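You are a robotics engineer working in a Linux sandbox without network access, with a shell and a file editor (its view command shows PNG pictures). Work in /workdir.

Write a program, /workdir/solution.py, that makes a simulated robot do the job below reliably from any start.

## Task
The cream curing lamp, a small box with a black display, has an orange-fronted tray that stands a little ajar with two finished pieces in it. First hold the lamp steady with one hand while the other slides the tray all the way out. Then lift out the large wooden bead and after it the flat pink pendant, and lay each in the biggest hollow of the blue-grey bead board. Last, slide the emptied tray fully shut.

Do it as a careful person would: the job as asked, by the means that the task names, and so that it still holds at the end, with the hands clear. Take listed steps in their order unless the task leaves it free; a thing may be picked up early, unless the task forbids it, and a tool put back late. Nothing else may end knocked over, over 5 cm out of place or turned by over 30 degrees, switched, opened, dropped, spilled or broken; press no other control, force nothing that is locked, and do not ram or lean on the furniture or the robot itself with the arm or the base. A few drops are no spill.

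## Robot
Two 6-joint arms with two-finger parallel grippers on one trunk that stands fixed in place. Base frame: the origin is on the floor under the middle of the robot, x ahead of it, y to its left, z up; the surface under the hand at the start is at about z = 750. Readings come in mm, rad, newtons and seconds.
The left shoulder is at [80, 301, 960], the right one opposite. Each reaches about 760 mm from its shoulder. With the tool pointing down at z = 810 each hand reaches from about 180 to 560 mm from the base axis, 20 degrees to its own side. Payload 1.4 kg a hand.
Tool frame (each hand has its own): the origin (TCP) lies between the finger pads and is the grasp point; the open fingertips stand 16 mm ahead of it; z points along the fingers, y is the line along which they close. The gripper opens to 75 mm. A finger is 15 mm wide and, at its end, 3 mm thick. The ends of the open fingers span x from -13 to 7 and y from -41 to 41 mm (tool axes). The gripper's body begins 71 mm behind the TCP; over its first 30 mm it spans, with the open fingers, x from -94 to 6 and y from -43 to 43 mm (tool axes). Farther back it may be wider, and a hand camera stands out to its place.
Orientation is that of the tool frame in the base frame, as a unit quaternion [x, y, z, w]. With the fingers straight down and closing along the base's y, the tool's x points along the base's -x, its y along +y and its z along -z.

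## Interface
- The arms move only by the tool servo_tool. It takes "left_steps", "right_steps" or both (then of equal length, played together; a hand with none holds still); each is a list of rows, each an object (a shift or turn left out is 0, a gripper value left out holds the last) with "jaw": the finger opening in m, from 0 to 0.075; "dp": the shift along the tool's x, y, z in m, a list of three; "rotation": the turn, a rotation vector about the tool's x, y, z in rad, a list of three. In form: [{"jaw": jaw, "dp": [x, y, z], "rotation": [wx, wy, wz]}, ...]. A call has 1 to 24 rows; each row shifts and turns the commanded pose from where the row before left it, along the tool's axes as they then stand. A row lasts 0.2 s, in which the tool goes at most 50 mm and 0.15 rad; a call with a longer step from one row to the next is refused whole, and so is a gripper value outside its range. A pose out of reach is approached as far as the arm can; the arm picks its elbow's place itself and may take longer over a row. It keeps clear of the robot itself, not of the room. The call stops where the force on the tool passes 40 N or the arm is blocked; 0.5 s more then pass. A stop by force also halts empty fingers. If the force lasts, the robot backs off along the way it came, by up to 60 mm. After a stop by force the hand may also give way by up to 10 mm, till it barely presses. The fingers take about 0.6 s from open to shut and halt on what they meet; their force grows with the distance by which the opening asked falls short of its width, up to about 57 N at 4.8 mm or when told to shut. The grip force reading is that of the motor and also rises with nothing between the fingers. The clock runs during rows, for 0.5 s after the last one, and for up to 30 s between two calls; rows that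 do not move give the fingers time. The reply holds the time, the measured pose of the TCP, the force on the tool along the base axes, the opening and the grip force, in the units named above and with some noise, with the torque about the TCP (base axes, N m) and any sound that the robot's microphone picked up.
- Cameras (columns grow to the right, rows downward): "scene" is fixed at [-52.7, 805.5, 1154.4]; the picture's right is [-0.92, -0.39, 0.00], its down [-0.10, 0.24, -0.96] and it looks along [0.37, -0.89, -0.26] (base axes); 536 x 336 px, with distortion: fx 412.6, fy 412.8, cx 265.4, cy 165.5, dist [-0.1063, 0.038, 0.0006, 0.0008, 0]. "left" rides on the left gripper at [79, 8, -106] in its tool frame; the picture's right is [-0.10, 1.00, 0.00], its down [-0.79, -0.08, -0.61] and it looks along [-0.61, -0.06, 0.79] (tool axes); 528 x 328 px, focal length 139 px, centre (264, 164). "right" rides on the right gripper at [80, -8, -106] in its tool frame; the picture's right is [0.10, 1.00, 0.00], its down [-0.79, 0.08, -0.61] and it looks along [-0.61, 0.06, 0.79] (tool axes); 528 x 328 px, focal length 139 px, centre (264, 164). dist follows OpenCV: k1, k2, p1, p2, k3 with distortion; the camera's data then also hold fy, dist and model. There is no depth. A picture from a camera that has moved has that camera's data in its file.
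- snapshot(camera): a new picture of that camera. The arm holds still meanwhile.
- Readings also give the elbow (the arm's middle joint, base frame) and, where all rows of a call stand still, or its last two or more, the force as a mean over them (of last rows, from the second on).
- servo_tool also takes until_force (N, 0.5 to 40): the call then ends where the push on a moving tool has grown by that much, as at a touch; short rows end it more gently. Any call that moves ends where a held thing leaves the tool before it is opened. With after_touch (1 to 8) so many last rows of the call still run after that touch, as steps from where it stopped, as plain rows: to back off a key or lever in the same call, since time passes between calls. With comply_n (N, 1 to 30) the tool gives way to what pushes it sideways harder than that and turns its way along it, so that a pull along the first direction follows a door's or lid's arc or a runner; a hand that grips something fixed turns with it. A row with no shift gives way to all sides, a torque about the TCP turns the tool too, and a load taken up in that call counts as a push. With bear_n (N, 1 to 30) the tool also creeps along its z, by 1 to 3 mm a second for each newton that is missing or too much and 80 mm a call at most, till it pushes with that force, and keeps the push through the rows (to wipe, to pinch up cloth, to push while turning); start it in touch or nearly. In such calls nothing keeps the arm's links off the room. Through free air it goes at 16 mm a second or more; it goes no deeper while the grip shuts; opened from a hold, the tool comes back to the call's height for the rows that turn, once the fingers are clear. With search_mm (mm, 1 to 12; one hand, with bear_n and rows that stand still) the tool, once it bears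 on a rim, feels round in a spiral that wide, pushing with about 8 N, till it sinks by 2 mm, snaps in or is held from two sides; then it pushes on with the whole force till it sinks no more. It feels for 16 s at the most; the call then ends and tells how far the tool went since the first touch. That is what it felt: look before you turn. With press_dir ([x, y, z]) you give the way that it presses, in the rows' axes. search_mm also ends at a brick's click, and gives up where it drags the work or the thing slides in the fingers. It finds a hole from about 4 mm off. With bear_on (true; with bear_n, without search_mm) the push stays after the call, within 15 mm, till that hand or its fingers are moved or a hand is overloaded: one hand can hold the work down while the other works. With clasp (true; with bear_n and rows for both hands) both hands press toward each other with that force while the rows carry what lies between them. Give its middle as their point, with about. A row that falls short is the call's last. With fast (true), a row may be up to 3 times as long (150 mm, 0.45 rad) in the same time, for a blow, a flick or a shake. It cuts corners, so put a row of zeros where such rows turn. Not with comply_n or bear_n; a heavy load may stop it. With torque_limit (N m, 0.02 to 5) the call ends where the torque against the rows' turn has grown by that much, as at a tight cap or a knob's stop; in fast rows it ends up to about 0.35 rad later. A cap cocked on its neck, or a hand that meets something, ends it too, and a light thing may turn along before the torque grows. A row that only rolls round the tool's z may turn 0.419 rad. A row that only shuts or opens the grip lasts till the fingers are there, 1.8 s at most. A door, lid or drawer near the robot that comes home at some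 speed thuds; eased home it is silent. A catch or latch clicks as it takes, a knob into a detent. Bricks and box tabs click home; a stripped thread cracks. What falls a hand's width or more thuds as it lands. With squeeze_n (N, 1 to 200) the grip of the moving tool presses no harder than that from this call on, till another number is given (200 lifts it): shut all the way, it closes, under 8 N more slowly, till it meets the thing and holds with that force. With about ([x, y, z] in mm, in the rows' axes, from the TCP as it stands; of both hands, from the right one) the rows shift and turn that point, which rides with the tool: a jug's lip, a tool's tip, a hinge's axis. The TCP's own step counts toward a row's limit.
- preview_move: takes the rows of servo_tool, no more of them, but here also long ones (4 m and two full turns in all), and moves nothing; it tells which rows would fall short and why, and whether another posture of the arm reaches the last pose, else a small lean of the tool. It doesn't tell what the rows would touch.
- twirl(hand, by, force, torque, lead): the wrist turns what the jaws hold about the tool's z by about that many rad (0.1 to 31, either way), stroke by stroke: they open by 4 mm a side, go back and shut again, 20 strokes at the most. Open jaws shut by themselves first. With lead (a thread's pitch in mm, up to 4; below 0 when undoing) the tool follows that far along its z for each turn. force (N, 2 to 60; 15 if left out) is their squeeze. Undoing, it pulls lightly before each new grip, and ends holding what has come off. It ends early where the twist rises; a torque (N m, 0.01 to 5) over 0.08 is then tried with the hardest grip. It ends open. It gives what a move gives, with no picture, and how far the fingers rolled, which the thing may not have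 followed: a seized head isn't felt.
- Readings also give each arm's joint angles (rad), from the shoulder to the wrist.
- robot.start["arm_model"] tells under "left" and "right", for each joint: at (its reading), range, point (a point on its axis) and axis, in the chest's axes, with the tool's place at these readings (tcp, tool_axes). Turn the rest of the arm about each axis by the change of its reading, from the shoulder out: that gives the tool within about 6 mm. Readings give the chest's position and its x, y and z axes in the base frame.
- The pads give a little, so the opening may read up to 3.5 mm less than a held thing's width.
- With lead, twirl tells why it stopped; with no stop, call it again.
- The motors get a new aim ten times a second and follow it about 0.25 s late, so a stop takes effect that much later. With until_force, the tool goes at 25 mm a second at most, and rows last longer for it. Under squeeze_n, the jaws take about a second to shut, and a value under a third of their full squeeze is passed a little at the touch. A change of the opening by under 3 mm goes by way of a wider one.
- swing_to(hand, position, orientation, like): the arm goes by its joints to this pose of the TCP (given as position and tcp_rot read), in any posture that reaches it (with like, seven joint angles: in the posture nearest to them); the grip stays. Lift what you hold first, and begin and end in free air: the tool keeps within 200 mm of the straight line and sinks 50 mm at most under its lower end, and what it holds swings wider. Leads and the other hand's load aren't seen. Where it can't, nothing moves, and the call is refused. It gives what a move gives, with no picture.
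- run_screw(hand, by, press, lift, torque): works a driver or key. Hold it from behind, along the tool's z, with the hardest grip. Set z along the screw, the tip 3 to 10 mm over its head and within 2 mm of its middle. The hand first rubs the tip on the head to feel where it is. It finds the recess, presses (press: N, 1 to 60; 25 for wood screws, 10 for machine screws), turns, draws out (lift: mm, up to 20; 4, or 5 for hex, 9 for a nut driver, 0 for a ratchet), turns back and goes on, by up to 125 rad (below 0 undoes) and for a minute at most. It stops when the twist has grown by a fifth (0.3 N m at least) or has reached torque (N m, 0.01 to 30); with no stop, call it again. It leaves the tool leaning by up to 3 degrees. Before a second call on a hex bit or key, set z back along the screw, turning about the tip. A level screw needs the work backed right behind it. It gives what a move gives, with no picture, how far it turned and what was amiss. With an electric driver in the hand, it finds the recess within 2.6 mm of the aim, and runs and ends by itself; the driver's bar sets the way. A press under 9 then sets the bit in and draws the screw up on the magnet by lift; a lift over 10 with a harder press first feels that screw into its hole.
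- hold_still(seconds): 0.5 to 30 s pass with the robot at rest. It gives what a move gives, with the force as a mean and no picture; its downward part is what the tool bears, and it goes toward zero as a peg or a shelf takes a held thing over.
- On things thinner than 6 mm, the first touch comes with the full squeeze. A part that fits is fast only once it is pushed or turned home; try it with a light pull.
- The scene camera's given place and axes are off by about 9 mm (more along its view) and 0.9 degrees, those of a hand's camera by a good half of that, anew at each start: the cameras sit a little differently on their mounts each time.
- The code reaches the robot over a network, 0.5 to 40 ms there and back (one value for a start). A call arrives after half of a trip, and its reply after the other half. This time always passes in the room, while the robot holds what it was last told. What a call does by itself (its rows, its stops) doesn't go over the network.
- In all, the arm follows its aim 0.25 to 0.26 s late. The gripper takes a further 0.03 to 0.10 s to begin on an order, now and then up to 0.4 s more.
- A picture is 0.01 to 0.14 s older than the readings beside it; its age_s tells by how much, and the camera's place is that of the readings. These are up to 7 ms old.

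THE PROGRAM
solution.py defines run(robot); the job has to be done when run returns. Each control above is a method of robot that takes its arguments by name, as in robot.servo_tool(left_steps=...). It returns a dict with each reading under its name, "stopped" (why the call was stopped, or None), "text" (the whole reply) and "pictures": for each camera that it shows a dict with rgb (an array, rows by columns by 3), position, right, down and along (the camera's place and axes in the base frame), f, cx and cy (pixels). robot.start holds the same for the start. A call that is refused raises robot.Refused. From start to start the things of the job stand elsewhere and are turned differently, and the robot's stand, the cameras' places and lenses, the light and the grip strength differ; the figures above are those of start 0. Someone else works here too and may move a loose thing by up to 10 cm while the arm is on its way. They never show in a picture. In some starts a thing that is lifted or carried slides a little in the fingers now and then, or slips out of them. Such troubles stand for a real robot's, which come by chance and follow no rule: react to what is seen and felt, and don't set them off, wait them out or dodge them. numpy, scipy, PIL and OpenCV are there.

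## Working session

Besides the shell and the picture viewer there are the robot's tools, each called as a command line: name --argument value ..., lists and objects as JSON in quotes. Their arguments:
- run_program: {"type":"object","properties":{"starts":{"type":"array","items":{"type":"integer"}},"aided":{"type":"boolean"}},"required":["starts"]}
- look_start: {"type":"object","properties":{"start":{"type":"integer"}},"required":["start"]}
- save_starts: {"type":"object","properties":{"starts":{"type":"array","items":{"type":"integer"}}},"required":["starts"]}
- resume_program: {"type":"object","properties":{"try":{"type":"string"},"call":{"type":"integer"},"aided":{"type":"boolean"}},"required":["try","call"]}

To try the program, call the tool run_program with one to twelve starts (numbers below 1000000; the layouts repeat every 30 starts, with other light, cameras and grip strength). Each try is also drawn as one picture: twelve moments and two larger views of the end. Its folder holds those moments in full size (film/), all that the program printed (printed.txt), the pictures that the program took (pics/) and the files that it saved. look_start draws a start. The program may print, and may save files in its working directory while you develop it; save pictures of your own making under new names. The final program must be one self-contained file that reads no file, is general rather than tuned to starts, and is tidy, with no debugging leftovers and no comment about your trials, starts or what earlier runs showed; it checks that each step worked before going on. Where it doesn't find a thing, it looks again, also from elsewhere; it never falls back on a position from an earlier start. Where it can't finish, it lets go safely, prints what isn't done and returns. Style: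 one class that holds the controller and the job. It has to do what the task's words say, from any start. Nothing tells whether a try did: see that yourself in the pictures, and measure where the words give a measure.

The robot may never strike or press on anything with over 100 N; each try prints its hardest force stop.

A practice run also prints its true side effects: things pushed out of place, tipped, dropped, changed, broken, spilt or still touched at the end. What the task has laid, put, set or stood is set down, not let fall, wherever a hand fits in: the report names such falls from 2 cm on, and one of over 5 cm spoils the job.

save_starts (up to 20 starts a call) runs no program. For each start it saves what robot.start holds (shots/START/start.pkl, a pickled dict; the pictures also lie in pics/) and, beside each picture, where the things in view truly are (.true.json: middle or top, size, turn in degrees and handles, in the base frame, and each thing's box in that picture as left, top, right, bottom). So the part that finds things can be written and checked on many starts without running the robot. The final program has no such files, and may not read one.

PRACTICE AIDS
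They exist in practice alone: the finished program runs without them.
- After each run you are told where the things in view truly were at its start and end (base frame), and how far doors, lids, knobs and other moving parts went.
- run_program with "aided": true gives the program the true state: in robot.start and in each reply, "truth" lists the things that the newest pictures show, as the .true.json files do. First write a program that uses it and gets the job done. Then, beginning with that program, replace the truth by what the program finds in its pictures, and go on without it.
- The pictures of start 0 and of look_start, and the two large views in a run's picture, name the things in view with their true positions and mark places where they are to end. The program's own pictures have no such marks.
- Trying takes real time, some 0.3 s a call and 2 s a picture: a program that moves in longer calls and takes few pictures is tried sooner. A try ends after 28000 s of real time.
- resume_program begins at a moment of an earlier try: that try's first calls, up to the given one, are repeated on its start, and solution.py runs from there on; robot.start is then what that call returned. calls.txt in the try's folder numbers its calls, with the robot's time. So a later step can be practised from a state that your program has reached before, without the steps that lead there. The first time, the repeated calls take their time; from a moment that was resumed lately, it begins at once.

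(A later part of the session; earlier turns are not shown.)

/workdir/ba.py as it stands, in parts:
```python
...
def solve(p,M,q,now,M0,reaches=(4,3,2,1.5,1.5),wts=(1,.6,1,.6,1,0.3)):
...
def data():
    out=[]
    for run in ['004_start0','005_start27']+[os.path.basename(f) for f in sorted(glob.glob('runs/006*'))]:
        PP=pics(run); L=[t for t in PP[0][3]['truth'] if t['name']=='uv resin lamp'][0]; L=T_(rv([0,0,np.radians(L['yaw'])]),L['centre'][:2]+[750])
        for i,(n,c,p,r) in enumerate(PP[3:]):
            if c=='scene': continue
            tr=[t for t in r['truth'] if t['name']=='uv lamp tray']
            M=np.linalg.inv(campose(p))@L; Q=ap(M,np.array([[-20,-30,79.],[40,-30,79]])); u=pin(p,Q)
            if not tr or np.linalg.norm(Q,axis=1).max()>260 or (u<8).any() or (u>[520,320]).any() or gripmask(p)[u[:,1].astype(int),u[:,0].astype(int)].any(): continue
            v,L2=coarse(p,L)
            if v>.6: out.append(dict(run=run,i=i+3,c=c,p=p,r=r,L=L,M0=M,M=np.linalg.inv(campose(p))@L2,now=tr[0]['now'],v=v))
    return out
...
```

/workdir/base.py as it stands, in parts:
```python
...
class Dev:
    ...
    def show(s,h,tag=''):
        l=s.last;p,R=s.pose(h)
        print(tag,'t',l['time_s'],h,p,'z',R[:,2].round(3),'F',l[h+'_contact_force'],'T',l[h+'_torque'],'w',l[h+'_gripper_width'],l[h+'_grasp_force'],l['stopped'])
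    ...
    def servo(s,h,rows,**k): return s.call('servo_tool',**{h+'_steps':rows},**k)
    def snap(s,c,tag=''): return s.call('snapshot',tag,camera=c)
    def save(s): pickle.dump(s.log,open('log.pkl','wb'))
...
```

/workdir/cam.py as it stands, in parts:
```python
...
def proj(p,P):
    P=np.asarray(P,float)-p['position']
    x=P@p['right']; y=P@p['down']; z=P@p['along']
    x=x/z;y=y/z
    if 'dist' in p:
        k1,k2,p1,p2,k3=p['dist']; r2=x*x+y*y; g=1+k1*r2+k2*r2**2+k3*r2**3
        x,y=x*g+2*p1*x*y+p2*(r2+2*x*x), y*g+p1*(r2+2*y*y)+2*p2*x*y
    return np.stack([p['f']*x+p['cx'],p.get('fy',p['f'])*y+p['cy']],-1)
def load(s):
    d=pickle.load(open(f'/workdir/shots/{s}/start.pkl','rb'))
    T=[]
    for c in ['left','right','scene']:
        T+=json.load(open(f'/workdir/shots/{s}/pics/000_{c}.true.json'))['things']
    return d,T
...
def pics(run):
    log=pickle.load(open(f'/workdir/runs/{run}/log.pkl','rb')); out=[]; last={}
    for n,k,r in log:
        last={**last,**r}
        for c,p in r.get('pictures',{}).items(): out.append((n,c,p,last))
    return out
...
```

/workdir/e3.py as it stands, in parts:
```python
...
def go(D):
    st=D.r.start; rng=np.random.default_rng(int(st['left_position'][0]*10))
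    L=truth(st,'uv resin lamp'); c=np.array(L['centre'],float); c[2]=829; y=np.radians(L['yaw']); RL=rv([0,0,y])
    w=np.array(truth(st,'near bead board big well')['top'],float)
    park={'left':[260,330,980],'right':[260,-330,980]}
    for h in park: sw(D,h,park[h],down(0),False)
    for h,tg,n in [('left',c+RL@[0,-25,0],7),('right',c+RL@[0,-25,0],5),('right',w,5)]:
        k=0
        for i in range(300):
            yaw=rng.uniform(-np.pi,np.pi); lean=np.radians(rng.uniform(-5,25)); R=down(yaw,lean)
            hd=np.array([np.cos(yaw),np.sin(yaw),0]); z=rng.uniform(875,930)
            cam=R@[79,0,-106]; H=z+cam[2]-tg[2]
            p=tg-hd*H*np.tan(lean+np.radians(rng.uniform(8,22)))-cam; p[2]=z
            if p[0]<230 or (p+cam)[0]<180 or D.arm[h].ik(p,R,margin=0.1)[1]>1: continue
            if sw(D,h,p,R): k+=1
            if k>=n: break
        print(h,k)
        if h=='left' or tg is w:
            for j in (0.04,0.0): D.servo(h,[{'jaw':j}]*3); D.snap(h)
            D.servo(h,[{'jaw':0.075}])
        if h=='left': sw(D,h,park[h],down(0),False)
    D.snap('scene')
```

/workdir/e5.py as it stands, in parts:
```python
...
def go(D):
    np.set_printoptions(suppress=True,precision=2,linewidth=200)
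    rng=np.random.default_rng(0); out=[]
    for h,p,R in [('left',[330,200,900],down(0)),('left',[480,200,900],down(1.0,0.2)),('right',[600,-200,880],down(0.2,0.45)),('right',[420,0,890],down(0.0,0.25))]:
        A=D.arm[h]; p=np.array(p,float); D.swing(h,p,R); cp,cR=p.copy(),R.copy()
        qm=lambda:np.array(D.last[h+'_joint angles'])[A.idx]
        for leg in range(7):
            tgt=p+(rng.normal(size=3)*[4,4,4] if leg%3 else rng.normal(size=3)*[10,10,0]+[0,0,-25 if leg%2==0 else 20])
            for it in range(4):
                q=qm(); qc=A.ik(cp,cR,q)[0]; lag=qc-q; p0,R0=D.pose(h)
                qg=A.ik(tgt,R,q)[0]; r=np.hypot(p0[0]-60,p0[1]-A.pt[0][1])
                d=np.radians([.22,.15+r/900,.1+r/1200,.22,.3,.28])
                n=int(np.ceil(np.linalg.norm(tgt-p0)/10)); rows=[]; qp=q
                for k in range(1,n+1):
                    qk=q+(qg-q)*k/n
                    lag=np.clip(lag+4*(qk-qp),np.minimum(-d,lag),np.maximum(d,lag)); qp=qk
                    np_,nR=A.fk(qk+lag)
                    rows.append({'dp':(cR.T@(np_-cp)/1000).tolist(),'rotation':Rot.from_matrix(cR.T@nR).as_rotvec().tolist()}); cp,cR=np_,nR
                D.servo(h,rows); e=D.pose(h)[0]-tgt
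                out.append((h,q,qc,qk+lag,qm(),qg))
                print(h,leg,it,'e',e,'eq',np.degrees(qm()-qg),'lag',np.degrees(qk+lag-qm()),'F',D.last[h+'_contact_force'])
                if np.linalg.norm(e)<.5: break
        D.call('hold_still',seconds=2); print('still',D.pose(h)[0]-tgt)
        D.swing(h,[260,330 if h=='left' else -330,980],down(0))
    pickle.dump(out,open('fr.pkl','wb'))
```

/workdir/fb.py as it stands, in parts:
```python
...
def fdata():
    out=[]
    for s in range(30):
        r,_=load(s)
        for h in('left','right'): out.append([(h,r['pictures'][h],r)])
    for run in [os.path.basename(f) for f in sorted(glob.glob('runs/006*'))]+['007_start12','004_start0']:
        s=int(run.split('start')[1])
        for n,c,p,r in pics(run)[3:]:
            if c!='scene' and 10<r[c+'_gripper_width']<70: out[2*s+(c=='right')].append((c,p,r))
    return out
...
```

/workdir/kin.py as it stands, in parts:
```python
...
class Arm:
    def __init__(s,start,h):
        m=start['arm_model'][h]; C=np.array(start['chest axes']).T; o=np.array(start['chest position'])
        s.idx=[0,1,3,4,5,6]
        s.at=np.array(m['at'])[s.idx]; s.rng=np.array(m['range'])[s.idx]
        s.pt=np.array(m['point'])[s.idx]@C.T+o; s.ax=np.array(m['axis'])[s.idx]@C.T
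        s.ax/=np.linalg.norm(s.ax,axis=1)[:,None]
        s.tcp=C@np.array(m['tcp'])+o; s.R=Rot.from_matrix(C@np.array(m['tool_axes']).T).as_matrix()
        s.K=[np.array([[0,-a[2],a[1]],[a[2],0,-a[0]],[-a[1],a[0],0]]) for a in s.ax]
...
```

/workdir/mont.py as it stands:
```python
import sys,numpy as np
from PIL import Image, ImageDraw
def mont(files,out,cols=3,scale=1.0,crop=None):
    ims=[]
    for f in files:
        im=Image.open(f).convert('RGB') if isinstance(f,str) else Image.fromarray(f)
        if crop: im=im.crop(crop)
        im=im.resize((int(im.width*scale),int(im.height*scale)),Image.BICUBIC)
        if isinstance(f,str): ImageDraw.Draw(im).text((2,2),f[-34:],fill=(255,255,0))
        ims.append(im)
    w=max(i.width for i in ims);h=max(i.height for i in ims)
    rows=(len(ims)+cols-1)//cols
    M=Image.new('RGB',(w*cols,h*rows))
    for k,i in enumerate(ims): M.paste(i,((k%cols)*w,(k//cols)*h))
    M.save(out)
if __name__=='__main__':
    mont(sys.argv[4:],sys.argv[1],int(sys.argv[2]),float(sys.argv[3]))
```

```bash
mkdir -p /workdir/src && cd /workdir && cat > src/a_head.py <<'E'
"""Open the curing lamp's tray, lay its bead and pendant in the bead board, and shut it again.

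Known outlines (fingers, lamp, board) are fitted to the pictures.  A Kalman filter turns these
fits into the places of the lamp and the board and into the errors of joints and camera mounts.
Hand poses come from a random search over reach and clearance.  Units are mm and rad.
"""
from types import SimpleNamespace

import cv2
import numpy as np
from scipy.ndimage import gaussian_filter1d, map_coordinates
from scipy.spatial.transform import Rotation

DEG = np.pi / 180
TABLE = 750.0
HANDS = ("left", "right")
OTHER = {"left": "right", "right": "left"}
JOINTS = [0, 1, 3, 4, 5, 6]

# Lamp frame: on the table under the lamp's middle; the tray slides out along -y.
LAMP_TOP = 79.0
DISPLAY_FRAME = (-50.35, 6.39, -43.34, -16.54)
DISPLAY = (-46.37, 2.33, -39.27, -20.73)
START_KEY = (40.0, -30.0, 9.16)
SCREWS = [(x, y, 3.9) for x in (-63.05, 63.05) for y in (-48.0, 48.0)]
LAMP_BODY = np.array([[-75.0, -60.0, 0.0], [75.0, 60.0, LAMP_TOP]])
PANEL = np.array([[-64.2, -64.16, 11.8], [64.2, -60.84, 57.1]])
KNOB = np.array([[-8.0, -85.0, 26.0], [8.0, -64.0, 42.0]])
PAN = np.array([[-57.0, -61.0, 11.0], [57.0, 45.0, 20.0]])
TRAY_FLOOR = 14.0
TRAY_STROKE = 95.0

# Board frame: on the table under the board's middle; the hollows lie toward +y.
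BOARD_TOP = 15.0
BOARD = (-135.0, 135.0, -93.5, 93.5)
BIG_HOLLOW = (-57.0, 57.0, 9.0, 79.0)
SMALL_HOLLOWS = [(*x, *y) for x in ((-120.0, -65.0), (65.0, 120.0)) for y in ((7.0, 43.0), (48.0, 86.0))]
GROOVES = (-125.0, 125.0, -72.0, -14.0)
HOLLOW_FLOOR = 4.0

# Slices of the filter's state.
STATE = {"left joints": slice(0, 6), "right joints": slice(6, 12), "left": slice(12, 18),
         "right": slice(18, 24), "scene": slice(24, 30), "lamp": slice(30, 36), "board": slice(36, 42)}
E
cat > src/b_geom.py <<'E'


# ---------------------------------------------------------------- geometry

def pose(x=0.0, y=0.0, z=0.0, yaw=0.0, pitch=0.0, roll=0.0):
    """4x4 poses from numbers or arrays."""
    v = np.stack(np.broadcast_arrays(x, y, z, yaw, pitch, roll), -1).astype(float)
    frames = np.zeros(v.shape[:-1] + (4, 4))
    turns = Rotation.from_euler("ZYX", v[..., 3:].reshape(-1, 3)).as_matrix()
    frames[..., :3, :3] = turns.reshape(v.shape[:-1] + (3, 3))
    frames[..., :3, 3] = v[..., :3]
    frames[..., 3, 3] = 1.0
    return frames


def from_axes(axes, origin):
    frame = pose(*origin)
    frame[:3, :3] = Rotation.from_matrix(np.transpose(axes)).as_matrix()
    return frame


def from_twist(twist):
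    return from_axes(Rotation.from_rotvec(twist[3:6]).as_matrix().T, twist[:3])


def twist_between(a, b):
    """Shift and rotation vector that lead from pose a to pose b, in a's axes."""
    step = np.linalg.solve(a, b)
    return np.r_[step[:3, 3], Rotation.from_matrix(step[:3, :3]).as_rotvec()]


def carry(frame, points):
    """Points given in a frame (or in a stack of frames), expressed in its parent."""
    points = np.asarray(points, float)
    origin = frame[..., :3, 3]
    return points @ np.swapaxes(frame[..., :3, :3], -1, -2) + (origin[..., None, :] if points.ndim > 1 else origin)


def local(frame, points):
    return (np.asarray(points, float) - frame[:3, 3]) @ frame[:3, :3]


def wrap(angle):
    return (angle + np.pi) % (2 * np.pi) - np.pi


def slid(box, travel):
    return box - [0.0, travel, 0.0]


def box_distance(points, box, rounding=0.0):
    """Signed distance of points from a box with rounded edges."""
    out = np.abs(points - box.mean(0)) - ((box[1] - box[0]) / 2 - rounding)
    return np.linalg.norm(np.maximum(out, 0), axis=-1) + np.minimum(out.max(-1), 0) - rounding


def behind_box(points, eye, box):
    """Whether the box stands between each point and the eye."""
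    ray = eye - points + 1e-9
    a, b = (box[0] - points) / ray, (box[1] - points) / ray
    enter, leave = np.minimum(a, b).max(-1), np.maximum(a, b).min(-1)
    return (enter < leave) & (leave > 0.01) & (enter < 1)


# ---------------------------------------------------------------- arms

def arm_model(start, hand):
    model = start["arm_model"][hand]
    chest = from_axes(start["chest axes"], start["chest position"])
    points = carry(chest, np.array(model["point"])[JOINTS])
    axes = np.array(model["axis"])[JOINTS] @ chest[:3, :3].T
    axes /= np.linalg.norm(axes, axis=1, keepdims=True)
    screws = np.zeros((6, 4, 4))
    screws[:, :3, :3] = np.cross(np.eye(3), axes[:, None])
    screws[:, :3, 3] = np.cross(points, axes)
    return SimpleNamespace(at=np.array(model["at"])[JOINTS], limits=np.array(model["range"])[JOINTS].T,
                           points=points, axes=axes, screws=screws, base=points[0, :2],
                           tool=chest @ from_axes(model["tool_axes"], model["tcp"]))


def forward(arm, q):
    """Tool pose, joint points and joint axes at the angles q (..., 6)."""
    frame = np.broadcast_to(np.eye(4), q.shape[:-1] + (4, 4))
    points, axes = [], []
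    for i, screw in enumerate(arm.screws):
        points.append(carry(frame, arm.points[i]))
        axes.append(frame[..., :3, :3] @ arm.axes[i])
        angle = (q[..., i] - arm.at[i])[..., None, None]
        frame = frame @ (np.eye(4) + np.sin(angle) * screw + (1 - np.cos(angle)) * (screw @ screw))
    return frame @ arm.tool, np.stack(points, -2), np.stack(axes, -2)


def inverse(arm, goal, q=None, margin=0.0):
    """Joint angles for tool poses (..., 4, 4), and how far they miss."""
    if q is None:
        wrist = carry(goal, WRIST)[..., :2] - arm.base
        azimuth = np.arctan2(wrist[..., 1], wrist[..., 0])
        roll = wrap(azimuth - np.arctan2(-goal[..., 1, 0], -goal[..., 0, 0]))
        q = np.zeros(azimuth.shape + (6,)) + [0.0, 0.6, 1.3, 1.1, np.pi / 2, 0.0]
        q[..., 0], q[..., 5] = azimuth * arm.axes[0, 2], roll * arm.axes[0, 2]
    for _ in range(14):
        q = np.clip(q, arm.limits[0] + margin, arm.limits[1] - margin)
        tool, points, axes = forward(arm, q)
        turn = np.cross(tool[..., :3, :3], goal[..., :3, :3], axis=-2).sum(-1) / 2
        error = np.concatenate([goal[..., :3, 3] - tool[..., :3, 3], 200 * turn], -1)
        rows = np.concatenate([np.cross(axes, tool[..., None, :3, 3] - points), 200 * axes], -1)
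        step = np.linalg.solve(rows @ np.swapaxes(rows, -1, -2) + 60 * np.eye(6), rows @ error[..., None])[..., 0]
        reached, q = q, q + step / np.maximum(1, np.abs(step).max(-1, keepdims=True) / 0.4)
    return reached, np.linalg.norm(error, axis=-1)


# Tool frame: the wrist centre, and the middle of the rounded fingertips.
WRIST = (-44.0, 0.0, -166.0)
TIP = (1.5, 0.0, 11.0)
TIP_RADIUS = 5.0
# Sections of a finger: z, x of its sloping edge, thickness.
FINGER = np.array([[16, -1, 2.5], [12, -4.2, 3], [4, -11.6, 4.2], [-6, -20.2, 5.8], [-16, -29.3, 8],
                   [-26, -39, 12], [-40, -60, 18], [-50, -90, 23]])
# Spheres (x, y, z, radius) that cover the gripper's body, the wrist and the camera.
HAND_SPHERES = np.array([[x, y, -73, 24] for x in (-72, -44, -16) for y in (-32, 0, 32)]
                        + [[-44, 0, -115, 35], [-44, 0, -150, 35], [10, 0, -133, 14], [35, 0, -133, 14],
                           [58, 0, -133, 14], [82, 0, -122, 27]], float)


def finger_points(jaw, count=14):
    """Points along the four long edges of both fingers, shaped (2, n, 3)."""
    z = 16 - 66 * np.linspace(0, 1, count) ** 1.5
    slope, thick = (np.interp(-z, -FINGER[:, 0], FINGER[:, i]) for i in (1, 2))
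    flat = np.interp(z, [12, 16], [7, 4])
    finger = np.vstack([np.c_[x, jaw / 2 + y, z] for x in (flat, slope) for y in (0 * z, thick)])
    return np.stack([finger, finger * [1, -1, 1]])


def arm_spheres(arm, q):
    """Centres and radii of spheres that cover an arm but for its fingertips."""
    tool, points, axes = forward(arm, q)
    shoulder, elbow, pitch = (points[..., i, :] for i in (1, 2, 3))
    links = [a + t * (b - a) for a, b in ((shoulder, elbow), (elbow, pitch)) for t in (0.25, 0.5, 0.75, 1.0)]
    motors = [carry(tool, WRIST) + reach * axes[..., 4, :] for reach in (0.0, 50.0)]
    centres = np.concatenate([carry(tool, HAND_SPHERES[:, :3]), np.stack(links + motors, -2)], -2)
    return centres, np.r_[HAND_SPHERES[:, 3], [40, 40, 40, 52, 42, 42, 42, 48], 42, 44]
E
cat > src/c_vision.py <<'E'


# ---------------------------------------------------------------- pictures

def project(picture, points):
    """Pixel indices (column, row) of points given in the camera's axes."""
    xy = points[..., :2] / np.maximum(points[..., 2:], 1.0)
    if picture.get("dist") is not None:
        k1, k2, p1, p2, k3 = picture["dist"]
        x, y = np.moveaxis(xy, -1, 0)
        r2 = np.minimum(x * x + y * y, 1.5)
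        tangential = np.stack([2 * p1 * x * y + p2 * (r2 + 2 * x * x), p1 * (r2 + 2 * y * y) + 2 * p2 * x * y], -1)
        xy = xy * (1 + r2 * (k1 + r2 * (k2 + r2 * k3)))[..., None] + tangential
    return xy * [picture["f"], picture.get("fy", picture["f"])] + [picture["cx"] - 0.5, picture["cy"] - 0.5]


def sample(image, pixels):
    """The image at the given pixels, 0 outside it."""
    pixels = np.clip(pixels, -9, 9999).astype(np.float32)
    return cv2.remap(image, pixels[..., 0], pixels[..., 1], cv2.INTER_LINEAR)


def channels(rgb):
    """Images that rise toward the inside of the outlines that are looked for."""
    rgb = rgb.astype(np.float32)
    grey = rgb.mean(2)
    white = np.percentile(grey, 85)
    return {"dark": -grey / white, "black": -0.4 * np.log(grey / white + 0.03),
            "orange": 0.5 * (rgb[..., 0] - rgb[..., 1]) / (rgb[..., 0] + rgb[..., 1] + 0.3 * white)}


def plan_view(view, plane, radius, cell, image):
    """A picture laid flat on the z = 0 plane of a frame (given in the camera's axes): values, and where valid."""
    steps = np.arange(-(radius // cell), radius // cell + 1) * cell
    grid = np.dstack([*np.meshgrid(steps, steps), np.zeros((len(steps),) * 2)])
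    points = carry(plane, grid)
    pixels = project(view.picture, points)
    return sample(image, pixels), (sample(view.free, pixels) > 0.9) & (points[..., 2] > 20), grid


# An outline is an array of rows: point, direction along the edge, direction toward the inside.

def segment(a, b, inward, count):
    a, b = np.array(a, float), np.array(b, float)
    points = np.linspace(a, b, 2 * count + 1)[1::2]
    return np.hstack([points, np.tile(np.r_[(b - a) / np.linalg.norm(b - a), inward], (count, 1))])


def rectangle(x0, x1, y0, y1, z, corner, spacing):
    along_x, along_y = (round((length - 2 * corner) / spacing) for length in (x1 - x0, y1 - y0))
    return np.vstack([segment((x0 + corner, y, z), (x1 - corner, y, z), (0, side, 0), along_x)
                      for y, side in ((y0, 1), (y1, -1))]
                     + [segment((x, y0 + corner, z), (x, y1 - corner, z), (side, 0, 0), along_y)
                        for x, side in ((x0, 1), (x1, -1))])


def circle(x, y, radius, z, count):
    angles = np.arange(count) * 2 * np.pi / count
    cos, sin, zero = np.cos(angles), np.sin(angles), 0 * angles
    return np.c_[x + radius * cos, y + radius * sin, z + zero, -sin, cos, zero, -cos, -sin, zero]


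def silhouette(box, eye, corner, spacing):
    """The long edges of a box that bound it as seen from the eye."""
    edges = []
    facing = np.array([eye < box[0], eye > box[1]])
    for a in np.flatnonzero(box[1] - box[0] > 20):
        b, c = (a + 1) % 3, (a + 2) % 3
        for i, j in np.ndindex(2, 2):
            if facing[i, b] != facing[j, c]:
                ends = box + [[corner], [-corner]]
                ends[:, b], ends[:, c] = box[i, b], box[j, c]
                inward = box.mean(0) - ends.mean(0)
                edges.append(segment(*ends, inward / np.linalg.norm(inward), round(np.ptp(ends[:, a]) / spacing)))
    return np.vstack(edges)


def finger_outline(jaw):
    z = np.array([14, 5, -5, -15, -25, -35, -45.0])
    outer = np.c_[7 + 0 * z, jaw / 2 + np.array([1.82, 3.95, 5.63, 7.51, 11.69, 15.89, 20.11]), z]
    inner = np.array([[-4.21, 0.14, 12], [-11.57, 0.08, 4], [-20.21, 0.28, -6], [-29.32, 0.97, -16],
                      [-39.03, 1.69, -26]]) + [0, jaw / 2, 0]
    finger = np.vstack([segment(a, b, (0, side, 0), 3)
                        for line, side in ((outer, -1), (inner, 1)) for a, b in zip(line, line[1:])]
                       + [segment((7, jaw / 2 + 0.7, 11.78), (7, jaw / 2 + 1.7, 11.78), (0, 0, -1), 2)])
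    return [("dark", np.vstack([finger, finger * np.tile([1, -1, 1], 3)]), 1.0)]


def lamp_outline(eye, fine):
    """Marks on the lamp's top, as (channel, outline, weight)."""
    marks = [("dark" if fine else "black", rectangle(*DISPLAY, LAMP_TOP - 0.25, 2, 3.7), 0.7),
             ("dark", circle(*START_KEY, LAMP_TOP + 1, 16), 1.0),
             ("dark", np.vstack([circle(*screw, LAMP_TOP - 0.3, 8) for screw in SCREWS]), 0.5)]
    return marks + [("dark", rectangle(*DISPLAY_FRAME, LAMP_TOP, 3, 4.2), 1.0)] * fine


def panel_outline(eye, travel):
    edges = silhouette(slid(PANEL, travel), eye, 2, 7)
    hidden = behind_box(edges[:, :3], eye, LAMP_BODY + [[2], [-2]]) | behind_box(edges[:, :3], eye, slid(PAN, travel))
    return edges[~hidden]


def board_outline(eye, fine):
    box = np.array([[BOARD[0], BOARD[2], 0.0], [BOARD[1], BOARD[3], BOARD_TOP]])
    hollows = np.vstack([rectangle(*hollow, BOARD_TOP, 6, 9) for hollow in [BIG_HOLLOW, *SMALL_HOLLOWS]])
    return [("dark", silhouette(box, eye, 16, 9), 1.0)] + [("black", hollows, 0.5)] * fine


def edge_profiles(view, frame, channel, outline, offsets):
    """Pixels of an outline, their inward normals, and the channel's slope at offsets along these."""
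    pixels, along, inward = (project(view.picture, carry(frame, outline[:, :3] + 0.1 * direction))
                             for direction in (0, outline[:, 3:6], outline[:, 6:9]))
    along = (along - pixels) / (np.linalg.norm(along - pixels, axis=1, keepdims=True) + 1e-12)
    normals = along[:, ::-1] * [-1, 1]
    normals *= np.sign((normals * (inward - pixels)).sum(1, keepdims=True))
    lines = pixels[:, None] + offsets[:, None] * normals[:, None]
    values = np.mean([map_coordinates(view.channels[channel], (lines + k * along[:, None]).T[::-1], order=1,
                                      mode="nearest").T for k in (-0.8, 0.0, 0.8)], 0)
    return pixels, normals, 2 * gaussian_filter1d(values, 1.0, axis=1, order=1)


def in_view(view, frame, points):
    points = carry(frame, points)
    return (sample(view.free, project(view.picture, points)[None])[0] > 0.9) & (points[:, 2] > 20)


def find_edges(view, frame, channel, outline, reach):
    """The strongest edge within reach of each outline point: its pixel, normal and contrast."""
    offsets = np.arange(-reach - 1.5, reach + 1.51, 0.5)
    pixels, normals, slope = edge_profiles(view, frame, channel, outline, offsets)
    peak = (slope >= np.roll(slope, 1, 1)) & (slope >= np.roll(slope, -1, 1)) & (np.abs(offsets) <= reach)
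    score = np.where(peak, slope * np.exp(-0.5 * (offsets / reach) ** 2), 0)
    best = score.argmax(1).clip(1, len(offsets) - 2)
    a, b, c = (slope[np.arange(len(outline)), best + k] for k in (-1, 0, 1))
    shift = offsets[best] + 0.5 * np.clip(0.5 * (a - c) / np.minimum(a - 2 * b + c, -1e-9), -1, 1)
    return pixels + shift[:, None] * normals, normals, np.where(score.max(1) > 0.012, b, 0)


def fit_outline(view, frame, outlines, reaches, spread, travel=None, masked=True):
    """Refine a thing's pose in the camera's axes (and the tray's travel) till its outlines lie on edges."""
    first, prior = frame, np.diag(1 / np.r_[[spread[0]] * 3, [spread[1]] * 3, 10.0] ** 2)
    for reach in reaches:
        eye = local(frame, (0, 0, 0))
        groups = outlines(eye, reach <= 2)
        sliding = panel_outline(eye, travel) if travel is not None else np.zeros((0, 9))
        groups = groups + [("orange", sliding, 1.0)] * bool(len(sliding))
        found = [find_edges(view, frame, channel, outline, reach) for channel, outline, _ in groups]
        targets, normals, contrast = (np.concatenate(part) for part in zip(*found))
        points = np.vstack([outline[:, :3] for _, outline, _ in groups])
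        trust = np.concatenate([np.full(len(outline), weight) for _, outline, weight in groups])
        trust *= in_view(view, frame, points) if masked else 1.0
        slides = np.arange(len(points)) >= len(points) - len(sliding)
        for _ in range(4):
            seen = carry(frame, points)
            miss = ((targets - project(view.picture, seen)) * normals).sum(1)
            depth = np.maximum(seen[:, 2:], 1.0)
            pull = np.c_[normals, -(normals * seen[:, :2] / depth).sum(1)] * view.picture["f"] / depth @ frame[:3, :3]
            rows = np.c_[pull, np.cross(points, pull), -pull[:, 1] * slides]
            weights = trust * np.minimum(contrast / 0.06, 1) / (1 + (miss / (0.35 * reach)) ** 2) / 0.6 ** 2
            information = rows.T @ (rows * weights[:, None]) + prior
            step = np.linalg.solve(information, rows.T @ (weights * miss) + prior @ np.r_[twist_between(frame, first), 0])
            frame = frame @ from_twist(step)
            if travel is not None:
                travel += step[6]
                points[slides, 1] -= step[6]
    good = trust * ((contrast > 0.02) & (np.abs(miss) < 0.6))
    covariance = np.linalg.inv(information)
    tray_seen = good[slides].sum() >= max(10, 0.5 * trust[slides].sum()) and covariance[6, 6] < 1.5 ** 2
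    return SimpleNamespace(frame=frame, covariance=covariance[:6, :6], travel=travel if tray_seen else None,
                           support=good[~slides].sum(), expected=trust[~slides].sum(),
                           quality=good[~slides].sum() / max(trust[~slides].sum(), 1))


def rough_travel(view, frame):
    """The tray's travel at which the orange front fits the picture best."""
    eye, scores = local(frame, (0, 0, 0)), []
    travels = np.arange(-3, TRAY_STROKE + 5, 1.5)
    for travel in travels:
        outline = panel_outline(eye, travel)
        slope = edge_profiles(view, frame, "orange", outline, np.arange(-2, 2.1, 0.5))[2] if len(outline) else None
        scores.append(0 if slope is None else (slope[:, 2:7].max(1) * in_view(view, frame, outline[:, :3])).sum())
    return travels[np.argmax(scores)]


def pattern(thing, x, y):
    """How dark the top of the lamp or board is at x, y, and how much each place counts."""
    def inside(x0, x1, y0, y1, grow=0.0):
        return (x > x0 - grow) & (x < x1 + grow) & (y > y0 - grow) & (y < y1 + grow)

    if thing == "lamp":
        dark = 0.5 * inside(*DISPLAY_FRAME) + 0.5 * inside(*DISPLAY)
        return dark + 0.8 * (np.hypot(x - START_KEY[0], y - START_KEY[1]) < START_KEY[2]), inside(-68, 68, -54, 50)
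    dark = inside(*BOARD) + 0.2 * sum(inside(*part) for part in [BIG_HOLLOW, GROOVES, *SMALL_HOLLOWS])
    return dark, inside(*BOARD, grow=20)


def match_pattern(view, plane, thing, radius, count):
    """The best few poses (x, y, yaw in the plane) of a thing's pattern, by masked correlation."""
    cell, half = (3.5, 91) if thing == "lamp" else (6.0, 192)
    image, valid, grid = plan_view(view, plane, radius + half, cell, view.channels["dark"])
    valid = valid.astype(np.float32)
    image = cv2.GaussianBlur(image * valid, (0, 0), 0.8) / (cv2.GaussianBlur(valid, (0, 0), 0.8) + 1e-6) + 0.6
    n = round(half / cell)
    x, y = np.meshgrid(*[np.arange(-n, n + 1) * cell] * 2)
    yaws, scores = np.arange(0, 360, 6) * DEG, []
    for yaw in yaws:
        dark, weight = (part.astype(np.float32) for part in
                        pattern(thing, x * np.cos(yaw) + y * np.sin(yaw), y * np.cos(yaw) - x * np.sin(yaw)))
        dark = cv2.GaussianBlur(dark, (0, 0), 0.9)
        dark -= (dark * weight).sum() / weight.sum()
        size, a, aa, b, bb, ab = (cv2.matchTemplate(valid * image ** i, weight * dark ** j, cv2.TM_CCORR)
                                  for i, j in ((0, 0), (1, 0), (2, 0), (0, 1), (0, 2), (1, 1)))
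        size = np.maximum(size, 1)
        spread = (np.maximum(aa - a * a / size, 0) + 0.004 * size) * (weight * dark ** 2).sum()
        scores.append((ab - a * b / size) / np.sqrt(spread) * (np.maximum(bb, 1e-6) / (weight * dark ** 2).sum()) ** -0.25)
    scores, grid, found = np.array(scores), grid[n:-n, n:-n], []
    for _ in range(count):
        k, i, j = np.unravel_index(scores.argmax(), scores.shape)
        if scores[k, i, j] < 0.45:
            break
        found.append(pose(*grid[i, j], yaws[k]))
        near = np.linalg.norm(grid - grid[i, j], axis=-1) < 40
        scores[(np.abs(wrap(yaws - yaws[k])) < 0.6)[:, None, None] & near] = 0
    return found
E
cat > src/d_est.py <<'E'


class TrayJob:
    """The two-arm controller and the job."""

    def __init__(self, robot):
        self.robot = robot
        self.readings = dict(robot.start)
        self.arms = {hand: arm_model(robot.start, hand) for hand in HANDS}
        self.rng = np.random.default_rng(0)
        self.state = np.zeros(42)
        self.covariance = np.zeros((42, 42))
        self.mounts = {}
        for camera, picture in robot.start["pictures"].items():
            mount = from_axes([picture[key] for key in ("right", "down", "along")], picture["position"])
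            spread = np.r_[6, 6, 10, [0.8 * DEG] * 3] if camera == "scene" else np.r_[4, 4, 7, [0.4 * DEG] * 3]
            self.covariance[STATE[camera], STATE[camera]] = np.diag(spread ** 2)
            self.mounts[camera] = mount
        for hand, arm in self.arms.items():
            tool, points, axes = forward(arm, self.joints(hand))
            self.mounts[hand] = np.linalg.solve(tool, self.mounts[hand])
            # The joints' errors turn the tool by some degrees, yet shift it by millimetres only.
            shifts = np.cross(axes, tool[:3, 3] - points) / 7.0
            block = STATE[hand + " joints"]
            self.covariance[block, block] = np.linalg.inv(shifts @ shifts.T + np.eye(6) / (2 * DEG) ** 2)
        self.found = set()
        self.travel = None
        self.command = {hand: self.joints(hand) for hand in HANDS}

    # ------------------------------------------------------------ readings

    def call(self, name, **arguments):
        reply = getattr(self.robot, name)(**arguments)
        self.readings.update(reply)
        return reply

    def joints(self, hand):
        return np.array(self.readings[hand + "_joint angles"])[JOINTS]

    def jaw(self, hand):
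        return self.readings[hand + "_gripper_width"]

    def offsets(self, hand):
        return self.state[STATE[hand + " joints"]]

    def angles(self, hand):
        """The true joint angles, as far as they are known."""
        return self.joints(hand) + self.offsets(hand)

    def tool(self, hand):
        return forward(self.arms[hand], self.angles(hand))[0]

    def frame(self, thing):
        return pose(*self.state[STATE[thing]])

    # ------------------------------------------------------------ seeing

    def eye(self, view, state=None):
        """The pose of the camera that took a view."""
        state = self.state if state is None else state
        mount = self.mounts[view.camera] @ pose(*state[STATE[view.camera]])
        if view.camera == "scene":
            return mount
        return forward(self.arms[view.camera], view.joints + state[STATE[view.camera + " joints"]])[0] @ mount

    def snapshot(self, camera):
        return self.make_view(camera, self.call("snapshot", camera=camera)["pictures"][camera])

    def make_view(self, camera, picture):
        """Prepare a picture: calibrate on the open fingers in it, and mask what the arms hide."""
        view = SimpleNamespace(camera=camera, picture=picture, channels=channels(picture["rgb"]),
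                               joints=self.joints(camera) if camera in HANDS else None)
        if camera in HANDS and self.jaw(camera) > 70:
            self.see_fingers(view)
        eye = self.eye(view)
        free = np.pad(np.ones(np.array(picture["rgb"].shape[:2]) - 6, np.float32), 3)
        for hand, arm in self.arms.items():
            for finger in finger_points(self.jaw(hand)):
                points = local(eye, carry(self.tool(hand), finger))
                if points[:, 2].min() > 15:
                    hull = cv2.convexHull(project(picture, points).round().astype(np.int32))
                    cv2.fillConvexPoly(free, hull, 0.0)
                    cv2.polylines(free, [hull], True, 0.0, 4 if hand == camera else 10)
            centres, radii = arm_spheres(arm, self.angles(hand))
            for centre, radius in zip(local(eye, centres), radii):
                if centre[2] > max(1.3 * radius, 0.4 * np.linalg.norm(centre)):
                    middle = project(picture, centre).round().astype(int).tolist()
                    cv2.circle(free, middle, round(radius * picture["f"] / centre[2]), 0.0, -1)
        view.free = free
        return view

    def see_fingers(self, view):
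        """Correct a hand camera's mount by where the open fingers show."""
        def predict(state):
            return np.linalg.inv(self.mounts[view.camera] @ pose(*state[STATE[view.camera]]))

        frame, outline = predict(self.state), finger_outline(self.jaw(view.camera))
        if view.camera not in self.found:
            shifts = np.mgrid[-15:16:1.5, -15:16:1.5, -24:25:3].reshape(3, -1).T
            normals = edge_profiles(view, frame, "dark", outline[0][1], np.zeros(1))[1]
            pixels = project(view.picture, carry(frame, outline[0][1][:, :3]) + shifts[:, None])
            dark = cv2.GaussianBlur(np.maximum(view.channels["dark"], -0.65), (0, 0), 1)
            contrast = (sample(dark, pixels + 1.5 * normals) - sample(dark, pixels - 1.5 * normals)).mean(1)
            frame = pose(*shifts[contrast.argmax()]) @ frame
        fit = fit_outline(view, frame, lambda eye, fine: outline, (3, 2, 1.5, 1), (8, 1.5 * DEG), masked=False)
        if fit.quality > 0.65:
            self.fuse(view, predict, fit)
            self.found.add(view.camera)

    def innovation(self, view, predict, fit, state):
        """How far the state's prediction lies from a fit, the derivative of that, and its noise."""
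        residual = twist_between(fit.frame, predict(state))
        rows = np.array([twist_between(fit.frame, predict(state + step)) - residual for step in 1e-4 * np.eye(42)]).T / 1e-4
        wobble = rows[:, STATE[view.camera]] * np.r_[[0.5] * 3, [0.15 * DEG] * 3]
        return residual, rows, fit.covariance + wobble @ wobble.T

    def fuse(self, view, predict, fit):
        """One update of the iterated Kalman filter."""
        state = self.state
        for _ in range(3):
            residual, rows, noise = self.innovation(view, predict, fit, state)
            gain = self.covariance @ rows.T @ np.linalg.inv(rows @ self.covariance @ rows.T + noise)
            state = self.state - gain @ (residual + rows @ (self.state - state))
        keep = np.eye(42) - gain @ rows
        self.state, self.covariance = state, keep @ self.covariance @ keep.T + gain @ noise @ gain.T

    def fit_thing(self, view, thing, frame):
        """Fit the lamp or the board from a first guess of its pose; None if it isn't there."""
        outlines = lamp_outline if thing == "lamp" else board_outline
        fit = fit_outline(view, frame, outlines, (5, 3, 2, 1.5) if thing == "lamp" else (7, 5, 3, 2, 2, 1.5), (12, 3 * DEG))
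        if thing == "lamp" and fit.quality > 0.5:
            fit = fit_outline(view, fit.frame, outlines, (2, 1.5, 1), (12, 3 * DEG), rough_travel(view, fit.frame))
        return fit

    def observe(self, view, thing, radius=130.0):
        """Look for the lamp or the board in a view, first where it was, and update the filter."""
        def predict(state):
            return np.linalg.solve(self.eye(view, state), pose(*state[block]))

        def convincing(fit):
            return fit.quality > 0.68 and fit.support > 35

        block, known = STATE[thing], thing in self.found
        fits = [self.fit_thing(view, thing, predict(self.state))] if known else []
        if not any(map(convincing, fits)):
            top = LAMP_TOP if thing == "lamp" else BOARD_TOP
            centre, radius = (self.state[block][:2], radius) if known else ((430.0, 0.0), 480.0)
            plane = np.linalg.solve(self.eye(view), pose(*centre, TABLE + top))
            fits += [self.fit_thing(view, thing, plane @ match @ pose(z=-top))
                     for match in match_pattern(view, plane, thing, radius, 4)]
        self.fits = fits  #DEV
        fit = max(filter(convincing, fits), key=lambda fit: fit.support, default=None)
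        if fit is None:
            return None
        fit.moved = not known
        if known:
            self.covariance[block, block] += np.diag(np.r_[0.3, 0.3, 0.1, 0.1 * DEG, 0.03 * DEG, 0.03 * DEG] ** 2)
            residual, rows, noise = self.innovation(view, predict, fit, self.state)
            fit.d2 = residual @ np.linalg.solve(rows @ self.covariance @ rows.T + noise, residual)  #DEV
            fit.moved = residual @ np.linalg.solve(rows @ self.covariance @ rows.T + noise, residual) > 40
        if fit.moved:
            seen = self.eye(view) @ fit.frame
            self.state[block] = *seen[:2, 3], TABLE, np.arctan2(seen[1, 0], seen[0, 0]), 0, 0
            self.covariance[block, :] = self.covariance[:, block] = 0
            lift, tilt = (1.5, 1.5 * DEG) if thing == "lamp" else (0.5, 0.2 * DEG)
            self.covariance[block, block] = np.diag(np.r_[60, 60, lift, 0.3, tilt, tilt] ** 2)
        self.fuse(view, predict, fit)
        self.found.add(thing)
        if fit.travel is not None:
            self.travel = fit.travel
        return fit
E
cat > offline.py <<'E'
import sys,pickle,glob,os,time,json
import numpy as np, cv2
from types import SimpleNamespace
from mont import mont
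np.set_printoptions(suppress=True,precision=1,linewidth=220)
src=''.join(open(f).read() for f in sorted(glob.glob('/workdir/src/[a-y]_*.py')))
open('/tmp/job_all.py','w').write(src); sys.path.insert(0,'/tmp')
from job_all import *
import job_all
def tr(T,n): return [t for t in T if t['name']==n][0]
def true_frames(T):
    out={}
    for k,n in(('lamp','uv resin lamp'),('board','near bead board')):
        t=[t for t in T if t['name']==n]
        if t: out[k]=pose(*t[0]['centre'][:2],750,t[0]['yaw']*DEG)
    return out
def err(J,k,F):
    v=J.state[STATE[k]]; return np.r_[v[:3]-F[k][:3,3],wrap(v[3]-np.arctan2(F[k][1,0],F[k][0,0]))/DEG,v[4:]/DEG]
def draw(view,fits,s=2):
    im=view.picture['rgb'].copy(); im[view.free<.5]=(im[view.free<.5]*.6+[60,0,0]).astype(np.uint8)
    im=cv2.resize(im,None,fx=s,fy=s,interpolation=cv2.INTER_CUBIC)
    for thing,f in fits:
        eye=local(f.frame,(0,0,0)); O=[o for _,o,_ in (lamp_outline if thing=='lamp' else board_outline)(eye,True)]
        if f.travel is not None: O.append(panel_outline(eye,f.travel))
        for x in (project(view.picture,carry(f.frame,np.vstack(O)[:,:3]))+.5)*s:
            if abs(x).max()<5000: cv2.circle(im,(int(x[0]),int(x[1])),1,(0,255,0),-1)
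    return im
def replay(run):
    log=pickle.load(open(f'/workdir/runs/{run}/log.pkl','rb'))
    J=TrayJob(SimpleNamespace(start=log[0][2]))
    for i,(n,k,r) in enumerate(log):
        J.readings.update(r)
        for c,p in r.get('pictures',{}).items(): yield J,i,J.make_view(c,p),r
E
cat > t1.py <<'E'
from offline import *
from cam import load
for s in map(int,sys.argv[1:]):
    d,T=load(s); F=true_frames(T); J=TrayJob(SimpleNamespace(start=d)); t=time.time(); line=f'{s} '
    for c in('scene','left','right'):
        v=J.make_view(c,d['pictures'][c])
        for k in('lamp','board'):
            J.found.discard(k); st=J.state.copy(),J.covariance.copy()
            f=J.observe(v,k); x=' '.join('%.2f/%d%s'%(f.quality,f.support,'*' if np.linalg.norm((J.eye(v)@f.frame-F[k])[:3,3])<70 and (J.eye(v)@f.frame)[:3,0]@F[k][:3,0]>.95 else '') for f in J.fits)
            print(s,c,k,c in J.found,x,(err(J,k,F),f.travel) if f else '')
            J.state,J.covariance=st
    print('time',time.time()-t)
E
python3 t1.py 0 1 2 3 5
```

```text
0 scene lamp False 0.70/61* 0.48/38 0.62/52 0.55/11 (array([11.9,  9.6,  0.1, -0.2,  0.2,  0.3]), np.float64(20.817268063551644))
0 scene board False 0.46/18 0.26/19 0.39/49 0.35/43 
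0 left lamp True 0.38/18 0.76/39* 0.26/21 0.56/47 (array([-4.4, -4.5,  0. , -0.7, -0.1,  0.7]), np.float64(20.480045881070193))
0 left board True 0.57/31 0.87/26 0.57/29 0.41/14 
0 right lamp True 0.66/53* 0.26/23 0.43/19 0.29/25 
0 right board True 0.42/20 0.79/23 0.83/67* 0.63/61 (array([  8. , -21.5,   0.1,  -2.1,  -0.1,  -0.1]), None)
time 2.5136561393737793
1 scene lamp False 0.64/56* 0.26/23 0.14/12 0.23/20 
1 scene board False 0.58/53 0.77/48 0.63/40 0.66/41 (array([ 302.3,  105.4,   -0.1, -171. ,   -0.1,   -0.1]), None)
1 left lamp True 0.65/57* 0.48/30 0.41/21 0.26/17 
1 left board True 0.57/58* 0.57/52 0.48/26 0.90/26 
1 right lamp True 0.34/30 0.33/23 0.33/29 0.23/17 
1 right board True 0.65/68* 0.67/60 0.58/23 0.38/28 
time 2.2656989097595215
2 scene lamp False 0.86/43* 0.31/27 0.26/22 0.26/23 (array([13.6, -9.4,  0. ,  0.2,  0.3,  0.3]), np.float64(20.98462485644576))
2 scene board False 0.44/18 0.26/18 0.23/9 0.20/9 
2 left lamp True 0.73/61* 0.29/19 0.37/33 0.24/21 (array([ 5. , -0.5,  0.1, -1.4, -0.7, -0.9]), np.float64(20.24760145916711))
2 left board True 0.79/81* 0.70/64 0.41/30 0.47/27 (array([-0.7, -7. ,  0.1, -0.2, -0. , -0.1]), None)
2 right lamp True 0.44/37* 0.28/24 0.23/15 0.30/24 
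2 right board True 0.82/69* 0.61/66 0.40/30 0.35/21 (array([-2.9,  3. , -0. ,  0.9,  0. , -0. ]), None)
time 2.3580234050750732
3 scene lamp False 0.69/60* 0.57/48 0.36/31 0.12/10 (array([-19.9,  -7.3,   0. ,  -0.6,  -0.3,   0.1]), np.float64(22.474494859314024))
3 scene board False 0.75/101* 0.67/91 0.37/49 0.34/46 (array([-16.7,  -7.7,  -0. ,  -0.6,   0. ,  -0.1]), None)
3 left lamp True 0.83/73* 0.30/24 0.27/22 0.46/40 (array([14.8,  2.9, -0.3,  4. ,  0.9, -0.5]), np.float64(20.85014203744406))
3 left board True 0.51/68* 0.46/62 0.34/11 0.35/16 
3 right lamp True 0.85/71* 0.66/54 0.25/22 0.20/9 (array([-16.1,  16. ,   0.2,   3.7,   1.1,  -0.6]), np.float64(19.905270453468606))
3 right board True 0.51/33 0.82/31 0.86/30 0.49/31 
time 2.4004945755004883
5 scene lamp False 0.63/55* 0.27/13 0.27/24 0.20/18 
5 scene board False 0.64/61 0.81/70* 0.35/47 0.31/42 (array([ 6.6, -7.6,  0. , -1.5, -0. , -0.1]), None)
5 left lamp True 0.28/24 0.35/29* 0.24/21 0.38/31 
5 left board True 0.49/24 0.31/22 0.51/26 0.33/27 
5 right lamp True 0.63/53* 0.44/28 0.15/9 0.35/16 
5 right board True 0.27/22* 0.61/39 0.42/37 0.29/27 
time 2.251260995864868
```

```bash
cd /workdir && cat > t2.py <<'E'
from offline import *
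out=[]
for run in sys.argv[1:]:
    F=None; print(run)
    for J,i,v,r in replay(run):
        F=F or true_frames(r['truth'])
        if 'lamp' not in J.found:
            J.state[STATE['lamp']][:4]=*F['lamp'][:3,3],np.arctan2(F['lamp'][1,0],F['lamp'][0,0]); J.found.add('lamp'); J.covariance[30:36,30:36]=np.diag(np.r_[50,50,1,.2,.02,.02]**2)
        f=J.observe(v,'lamp')
        print(i,v.camera,' '.join('%.2f/%d'%(f.quality,f.support) for f in J.fits),*((f.moved,round(f.d2),err(J,'lamp',F),f.travel and round(f.travel,1),np.linalg.norm(f.frame[:3,3]).round()) if f else ()))
    print(J.state[:12]/DEG,J.state[12:15],J.state[15:18]/DEG,J.state[18:21],J.state[21:24]/DEG)
E
python3 t2.py 006_start2 006_start4 006_start9
```

```text
006_start2
0 scene 0.08/3 0.86/43 0.22/18 0.17/15 0.31/25 False 0 [12.  -8.8  0.   0.1  0.3  0.2] 21.0 919.0
0 right 0.04/3 0.43/36 0.33/29 0.18/15 0.23/19
0 left 0.34/28 0.73/61 0.30/20 0.29/21 0.22/15 False 3 [10.6 -1.9  0.1 -0.1 -0.  -0.2] 20.2 379.0
4 left 0.65/54 0.95/79 0.88/56 0.18/11 0.10/8 False 8 [-1.3 -6.6  0.2 -0.5 -1.5 -0. ] 19.8 255.0
6 left 0.95/83 False 4 [-1.9 -6.9  0.1 -0.4 -1.3  0.2] 20.5 282.0
8 left 0.92/77 False 2 [-1.5 -7.   0.  -0.3 -1.2  0.2] 19.7 227.0
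10 left 0.96/81 False 3 [-0.9 -7.1 -0.  -0.2 -1.1  0.2] 19.4 249.0
12 left 0.95/84 False 7 [-1.2 -7.1 -0.1 -0.3 -1.2  0.4] 21.2 274.0
14 left 0.93/81 False 3 [-1.5 -7.6 -0.1 -0.3 -1.2  0.5] 20.9 274.0
16 left 0.92/80 False 3 [-1.4 -6.3 -0.1 -0.3 -1.1  0.4] 19.7 263.0
18 left 0.94/83 False 0 [-1.4 -6.3 -0.1 -0.3 -1.1  0.4] 19.7 263.0
20 left 0.91/80 False 2 [-1.5 -6.4 -0.2 -0.4 -1.1  0.4] 19.8 263.0
24 right 0.04/3 0.95/79 0.62/55 0.17/14 0.14/11 False 6 [-1.5 -5.8 -0.2 -0.4 -1.   0.4] 19.4 239.0
26 right 0.87/76 False 7 [-3.6 -7.5 -0.2 -0.9 -0.9  0.5] None 240.0
28 right 0.76/67 False 15 [-4.3 -6.9 -0.3 -0.9 -0.9  0.4] 20.2 234.0
30 right 0.83/73 False 1 [-5.1 -7.4 -0.4 -1.1 -0.9  0.3] 20.0 276.0
32 right 0.72/62 False 4 [-5.1 -7.1 -0.4 -1.  -0.8  0.4] None 245.0
34 right 0.00/0
36 right 0.00/0 0.35/12
38 right 0.00/0 0.11/6 0.07/4 0.10/3 0.05/2
40 right 0.00/0
42 right 0.83/73 False 5 [-5.4 -7.  -0.3 -1.2 -0.7  0.6] None 452.0
44 right 0.85/75 False 2 [-5.5 -7.  -0.2 -1.3 -0.7  0.7] None 451.0
46 right 0.84/74 False 1 [-5.4 -7.1 -0.2 -1.3 -0.7  0.7] None 452.0
48 scene 0.62/2 0.26/14 0.15/11 0.10/8 0.21/12
[ 0.5 -0.1  0.6 -0.8 -0.9  0.2 -1.6  0.7  0.2  2.8 -1.4  0.9] [-0.3 -1.4 -4.3] [ 0.1 -0.5  0.3] [-1.5 -0.9 -4.8] [0.5 0.2 0.1]
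006_start4
0 scene 0.39/15 0.47/22 0.33/16 0.25/11 0.90/36 False 1 [ 2.1  1.6 -0.1  0.6  0.  -0.3] 19.7 914.0
0 right 0.87/76 False 3 [-1.7  0.7  0.1  0.1 -0.7 -0.4] 19.9 391.0
0 left 0.98/80 False 2 [-0.8  1.9  0.2 -0.  -0.7 -0.7] 20.0 307.0
4 left 0.95/84 False 2 [-0.1  1.1  0.2  0.1 -0.7 -0.7] 20.1 268.0
6 left 0.93/82 False 2 [ 0.4  2.   0.2 -0.1 -0.6 -0.6] 20.1 255.0
8 left 0.97/83 False 3 [ 1.2  0.6  0.2 -0.3 -0.7 -0.4] 20.5 225.0
10 left 0.99/82 False 5 [ 1.8  1.   0.2 -0.6 -0.8 -0.5] 20.2 236.0
12 left 0.94/83 False 6 [ 2.   2.   0.3 -0.5 -0.7 -0.6] 19.7 275.0
14 left 0.99/85 False 6 [ 4.7 -0.8  0.2 -0.9 -0.7 -0.2] 19.9 235.0
16 left 0.95/81 False 9 [ 4.7 -1.   0.2 -0.9 -0.7 -0.1] None 215.0
18 left 0.98/86 False 1 [ 4.4 -0.9  0.2 -0.9 -0.7 -0.1] None 215.0
20 left 0.95/83 False 2 [ 4.  -0.9  0.2 -0.9 -0.8 -0.1] None 214.0
24 right 0.92/77 False 18 [ 7.4 -1.   0.6 -0.6 -0.6  0.4] 23.0 258.0
26 right 0.95/80 False 3 [ 6.8 -0.7  0.3 -0.6 -0.6  0.3] 20.0 244.0
28 right 0.94/83 False 11 [ 6.3  0.   0.1 -0.7 -0.6  0.1] 20.9 286.0
30 right 0.97/85 False 5 [ 6.3  0.7  0.1 -0.7 -0.6  0. ] 20.0 290.0
32 right 0.93/79 False 4 [ 6.   1.   0.  -0.5 -0.6 -0. ] 20.2 262.0
34 right 0.89/8 0.26/16 0.21/13 0.27/24 0.24/21
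36 right 0.00/0
38 right 0.00/0 0.32/20 0.18/10
40 right 0.00/0 0.11/5 0.18/6 0.28/15 0.26/9
42 right 0.00/0 0.10/3 0.17/5
44 right 0.00/0 0.28/8 0.20/5
46 right 0.00/0 0.29/8 0.19/5
48 scene 0.00/0 0.26/6 0.27/4 0.25/16
[-0.2  0.7 -0.3 -1.7  0.1 -1.2  0.6  0.6 -0.5 -1.8  0.5 -1.4] [-4.   1.3  3.4] [-0.4 -0.5  0. ] [ 0.2 -3.7 -6. ] [0.6 0.  0.2]
006_start9
0 scene 0.74/60 False 0 [ 4.9 -1.   0.  -0.5 -0.1  0.1] 20.7 955.0
0 right 0.96/84 False 1 [ 1.2 -3.7  0.1 -0.4  0.1  0. ] 20.6 443.0
0 left 0.93/82 False 5 [ 1.4 -0.5  0.3 -0.7  0.5  0.1] 20.0 347.0
4 left 0.99/83 False 1 [ 1.7 -0.5  0.4 -0.6  0.5  0.2] 20.1 266.0
6 left 0.95/84 False 5 [-0.3 -1.5  0.4 -0.4  0.7  0.1] 20.0 297.0
8 left 0.94/79 False 5 [ 2.1 -0.   0.4 -0.7  0.6  0.2] 19.9 249.0
10 left 0.94/83 False 2 [ 3.4 -1.7  0.3 -0.8  0.5  0. ] 19.9 288.0
12 left 0.99/82 False 2 [ 3.5 -2.8  0.3 -0.9  0.5 -0.1] 20.1 251.0
14 left 0.95/84 False 1 [ 4.1 -3.2  0.3 -0.9  0.4 -0.1] 20.2 275.0
16 left 0.96/84 False 1 [ 3.9 -3.4  0.3 -0.8  0.4 -0.1] 20.0 257.0
18 left 0.95/82 False 1 [ 3.7 -3.3  0.3 -0.8  0.5 -0.2] 19.6 257.0
20 left 0.96/81 False 1 [ 3.5 -3.2  0.3 -0.8  0.5 -0.2] 20.1 257.0
24 right 0.99/87 False 4 [ 4.3 -0.9  0.3 -0.3  0.8 -0. ] None 253.0
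26 right 0.97/85 False 10 [ 3.6 -1.3  0.3 -0.2  0.9 -0.1] 20.4 268.0
28 right 0.93/82 False 6 [ 2.9 -1.5  0.3 -0.4  1.   0. ] 20.1 232.0
30 right 0.95/79 False 1 [ 2.6 -1.8  0.3 -0.5  1.   0. ] 19.8 265.0
32 right 0.95/80 False 5 [ 2.3 -1.3  0.3 -0.3  1.1  0. ] 20.2 211.0
34 right 0.16/2 0.60/22 0.58/23 0.35/12 0.26/9
36 right 0.00/0
38 right 0.92/5 0.30/11 0.17/13 0.29/23 0.26/20
40 right 0.00/0 0.27/13 0.39/11 0.13/7 0.27/20
42 right 0.00/0 0.25/19 0.28/12 0.19/10 0.26/17
44 right 0.00/0 0.34/13 0.29/9 0.19/9 0.09/4
46 right 0.00/0 0.18/6 0.32/9 0.30/6 0.24/1
48 scene 0.77/25 0.23/7 0.77/25 0.41/14 0.40/7
[ 0.7  0.5 -0.1 -1.6  1.1  1.2  0.4  1.  -0.7 -0.9  1.1 -0.1] [ 0.3  1.  -7.7] [-0.1  0.2 -0.2] [ 5.   7.8 -6.7] [0.1 0.1 0.6]
```

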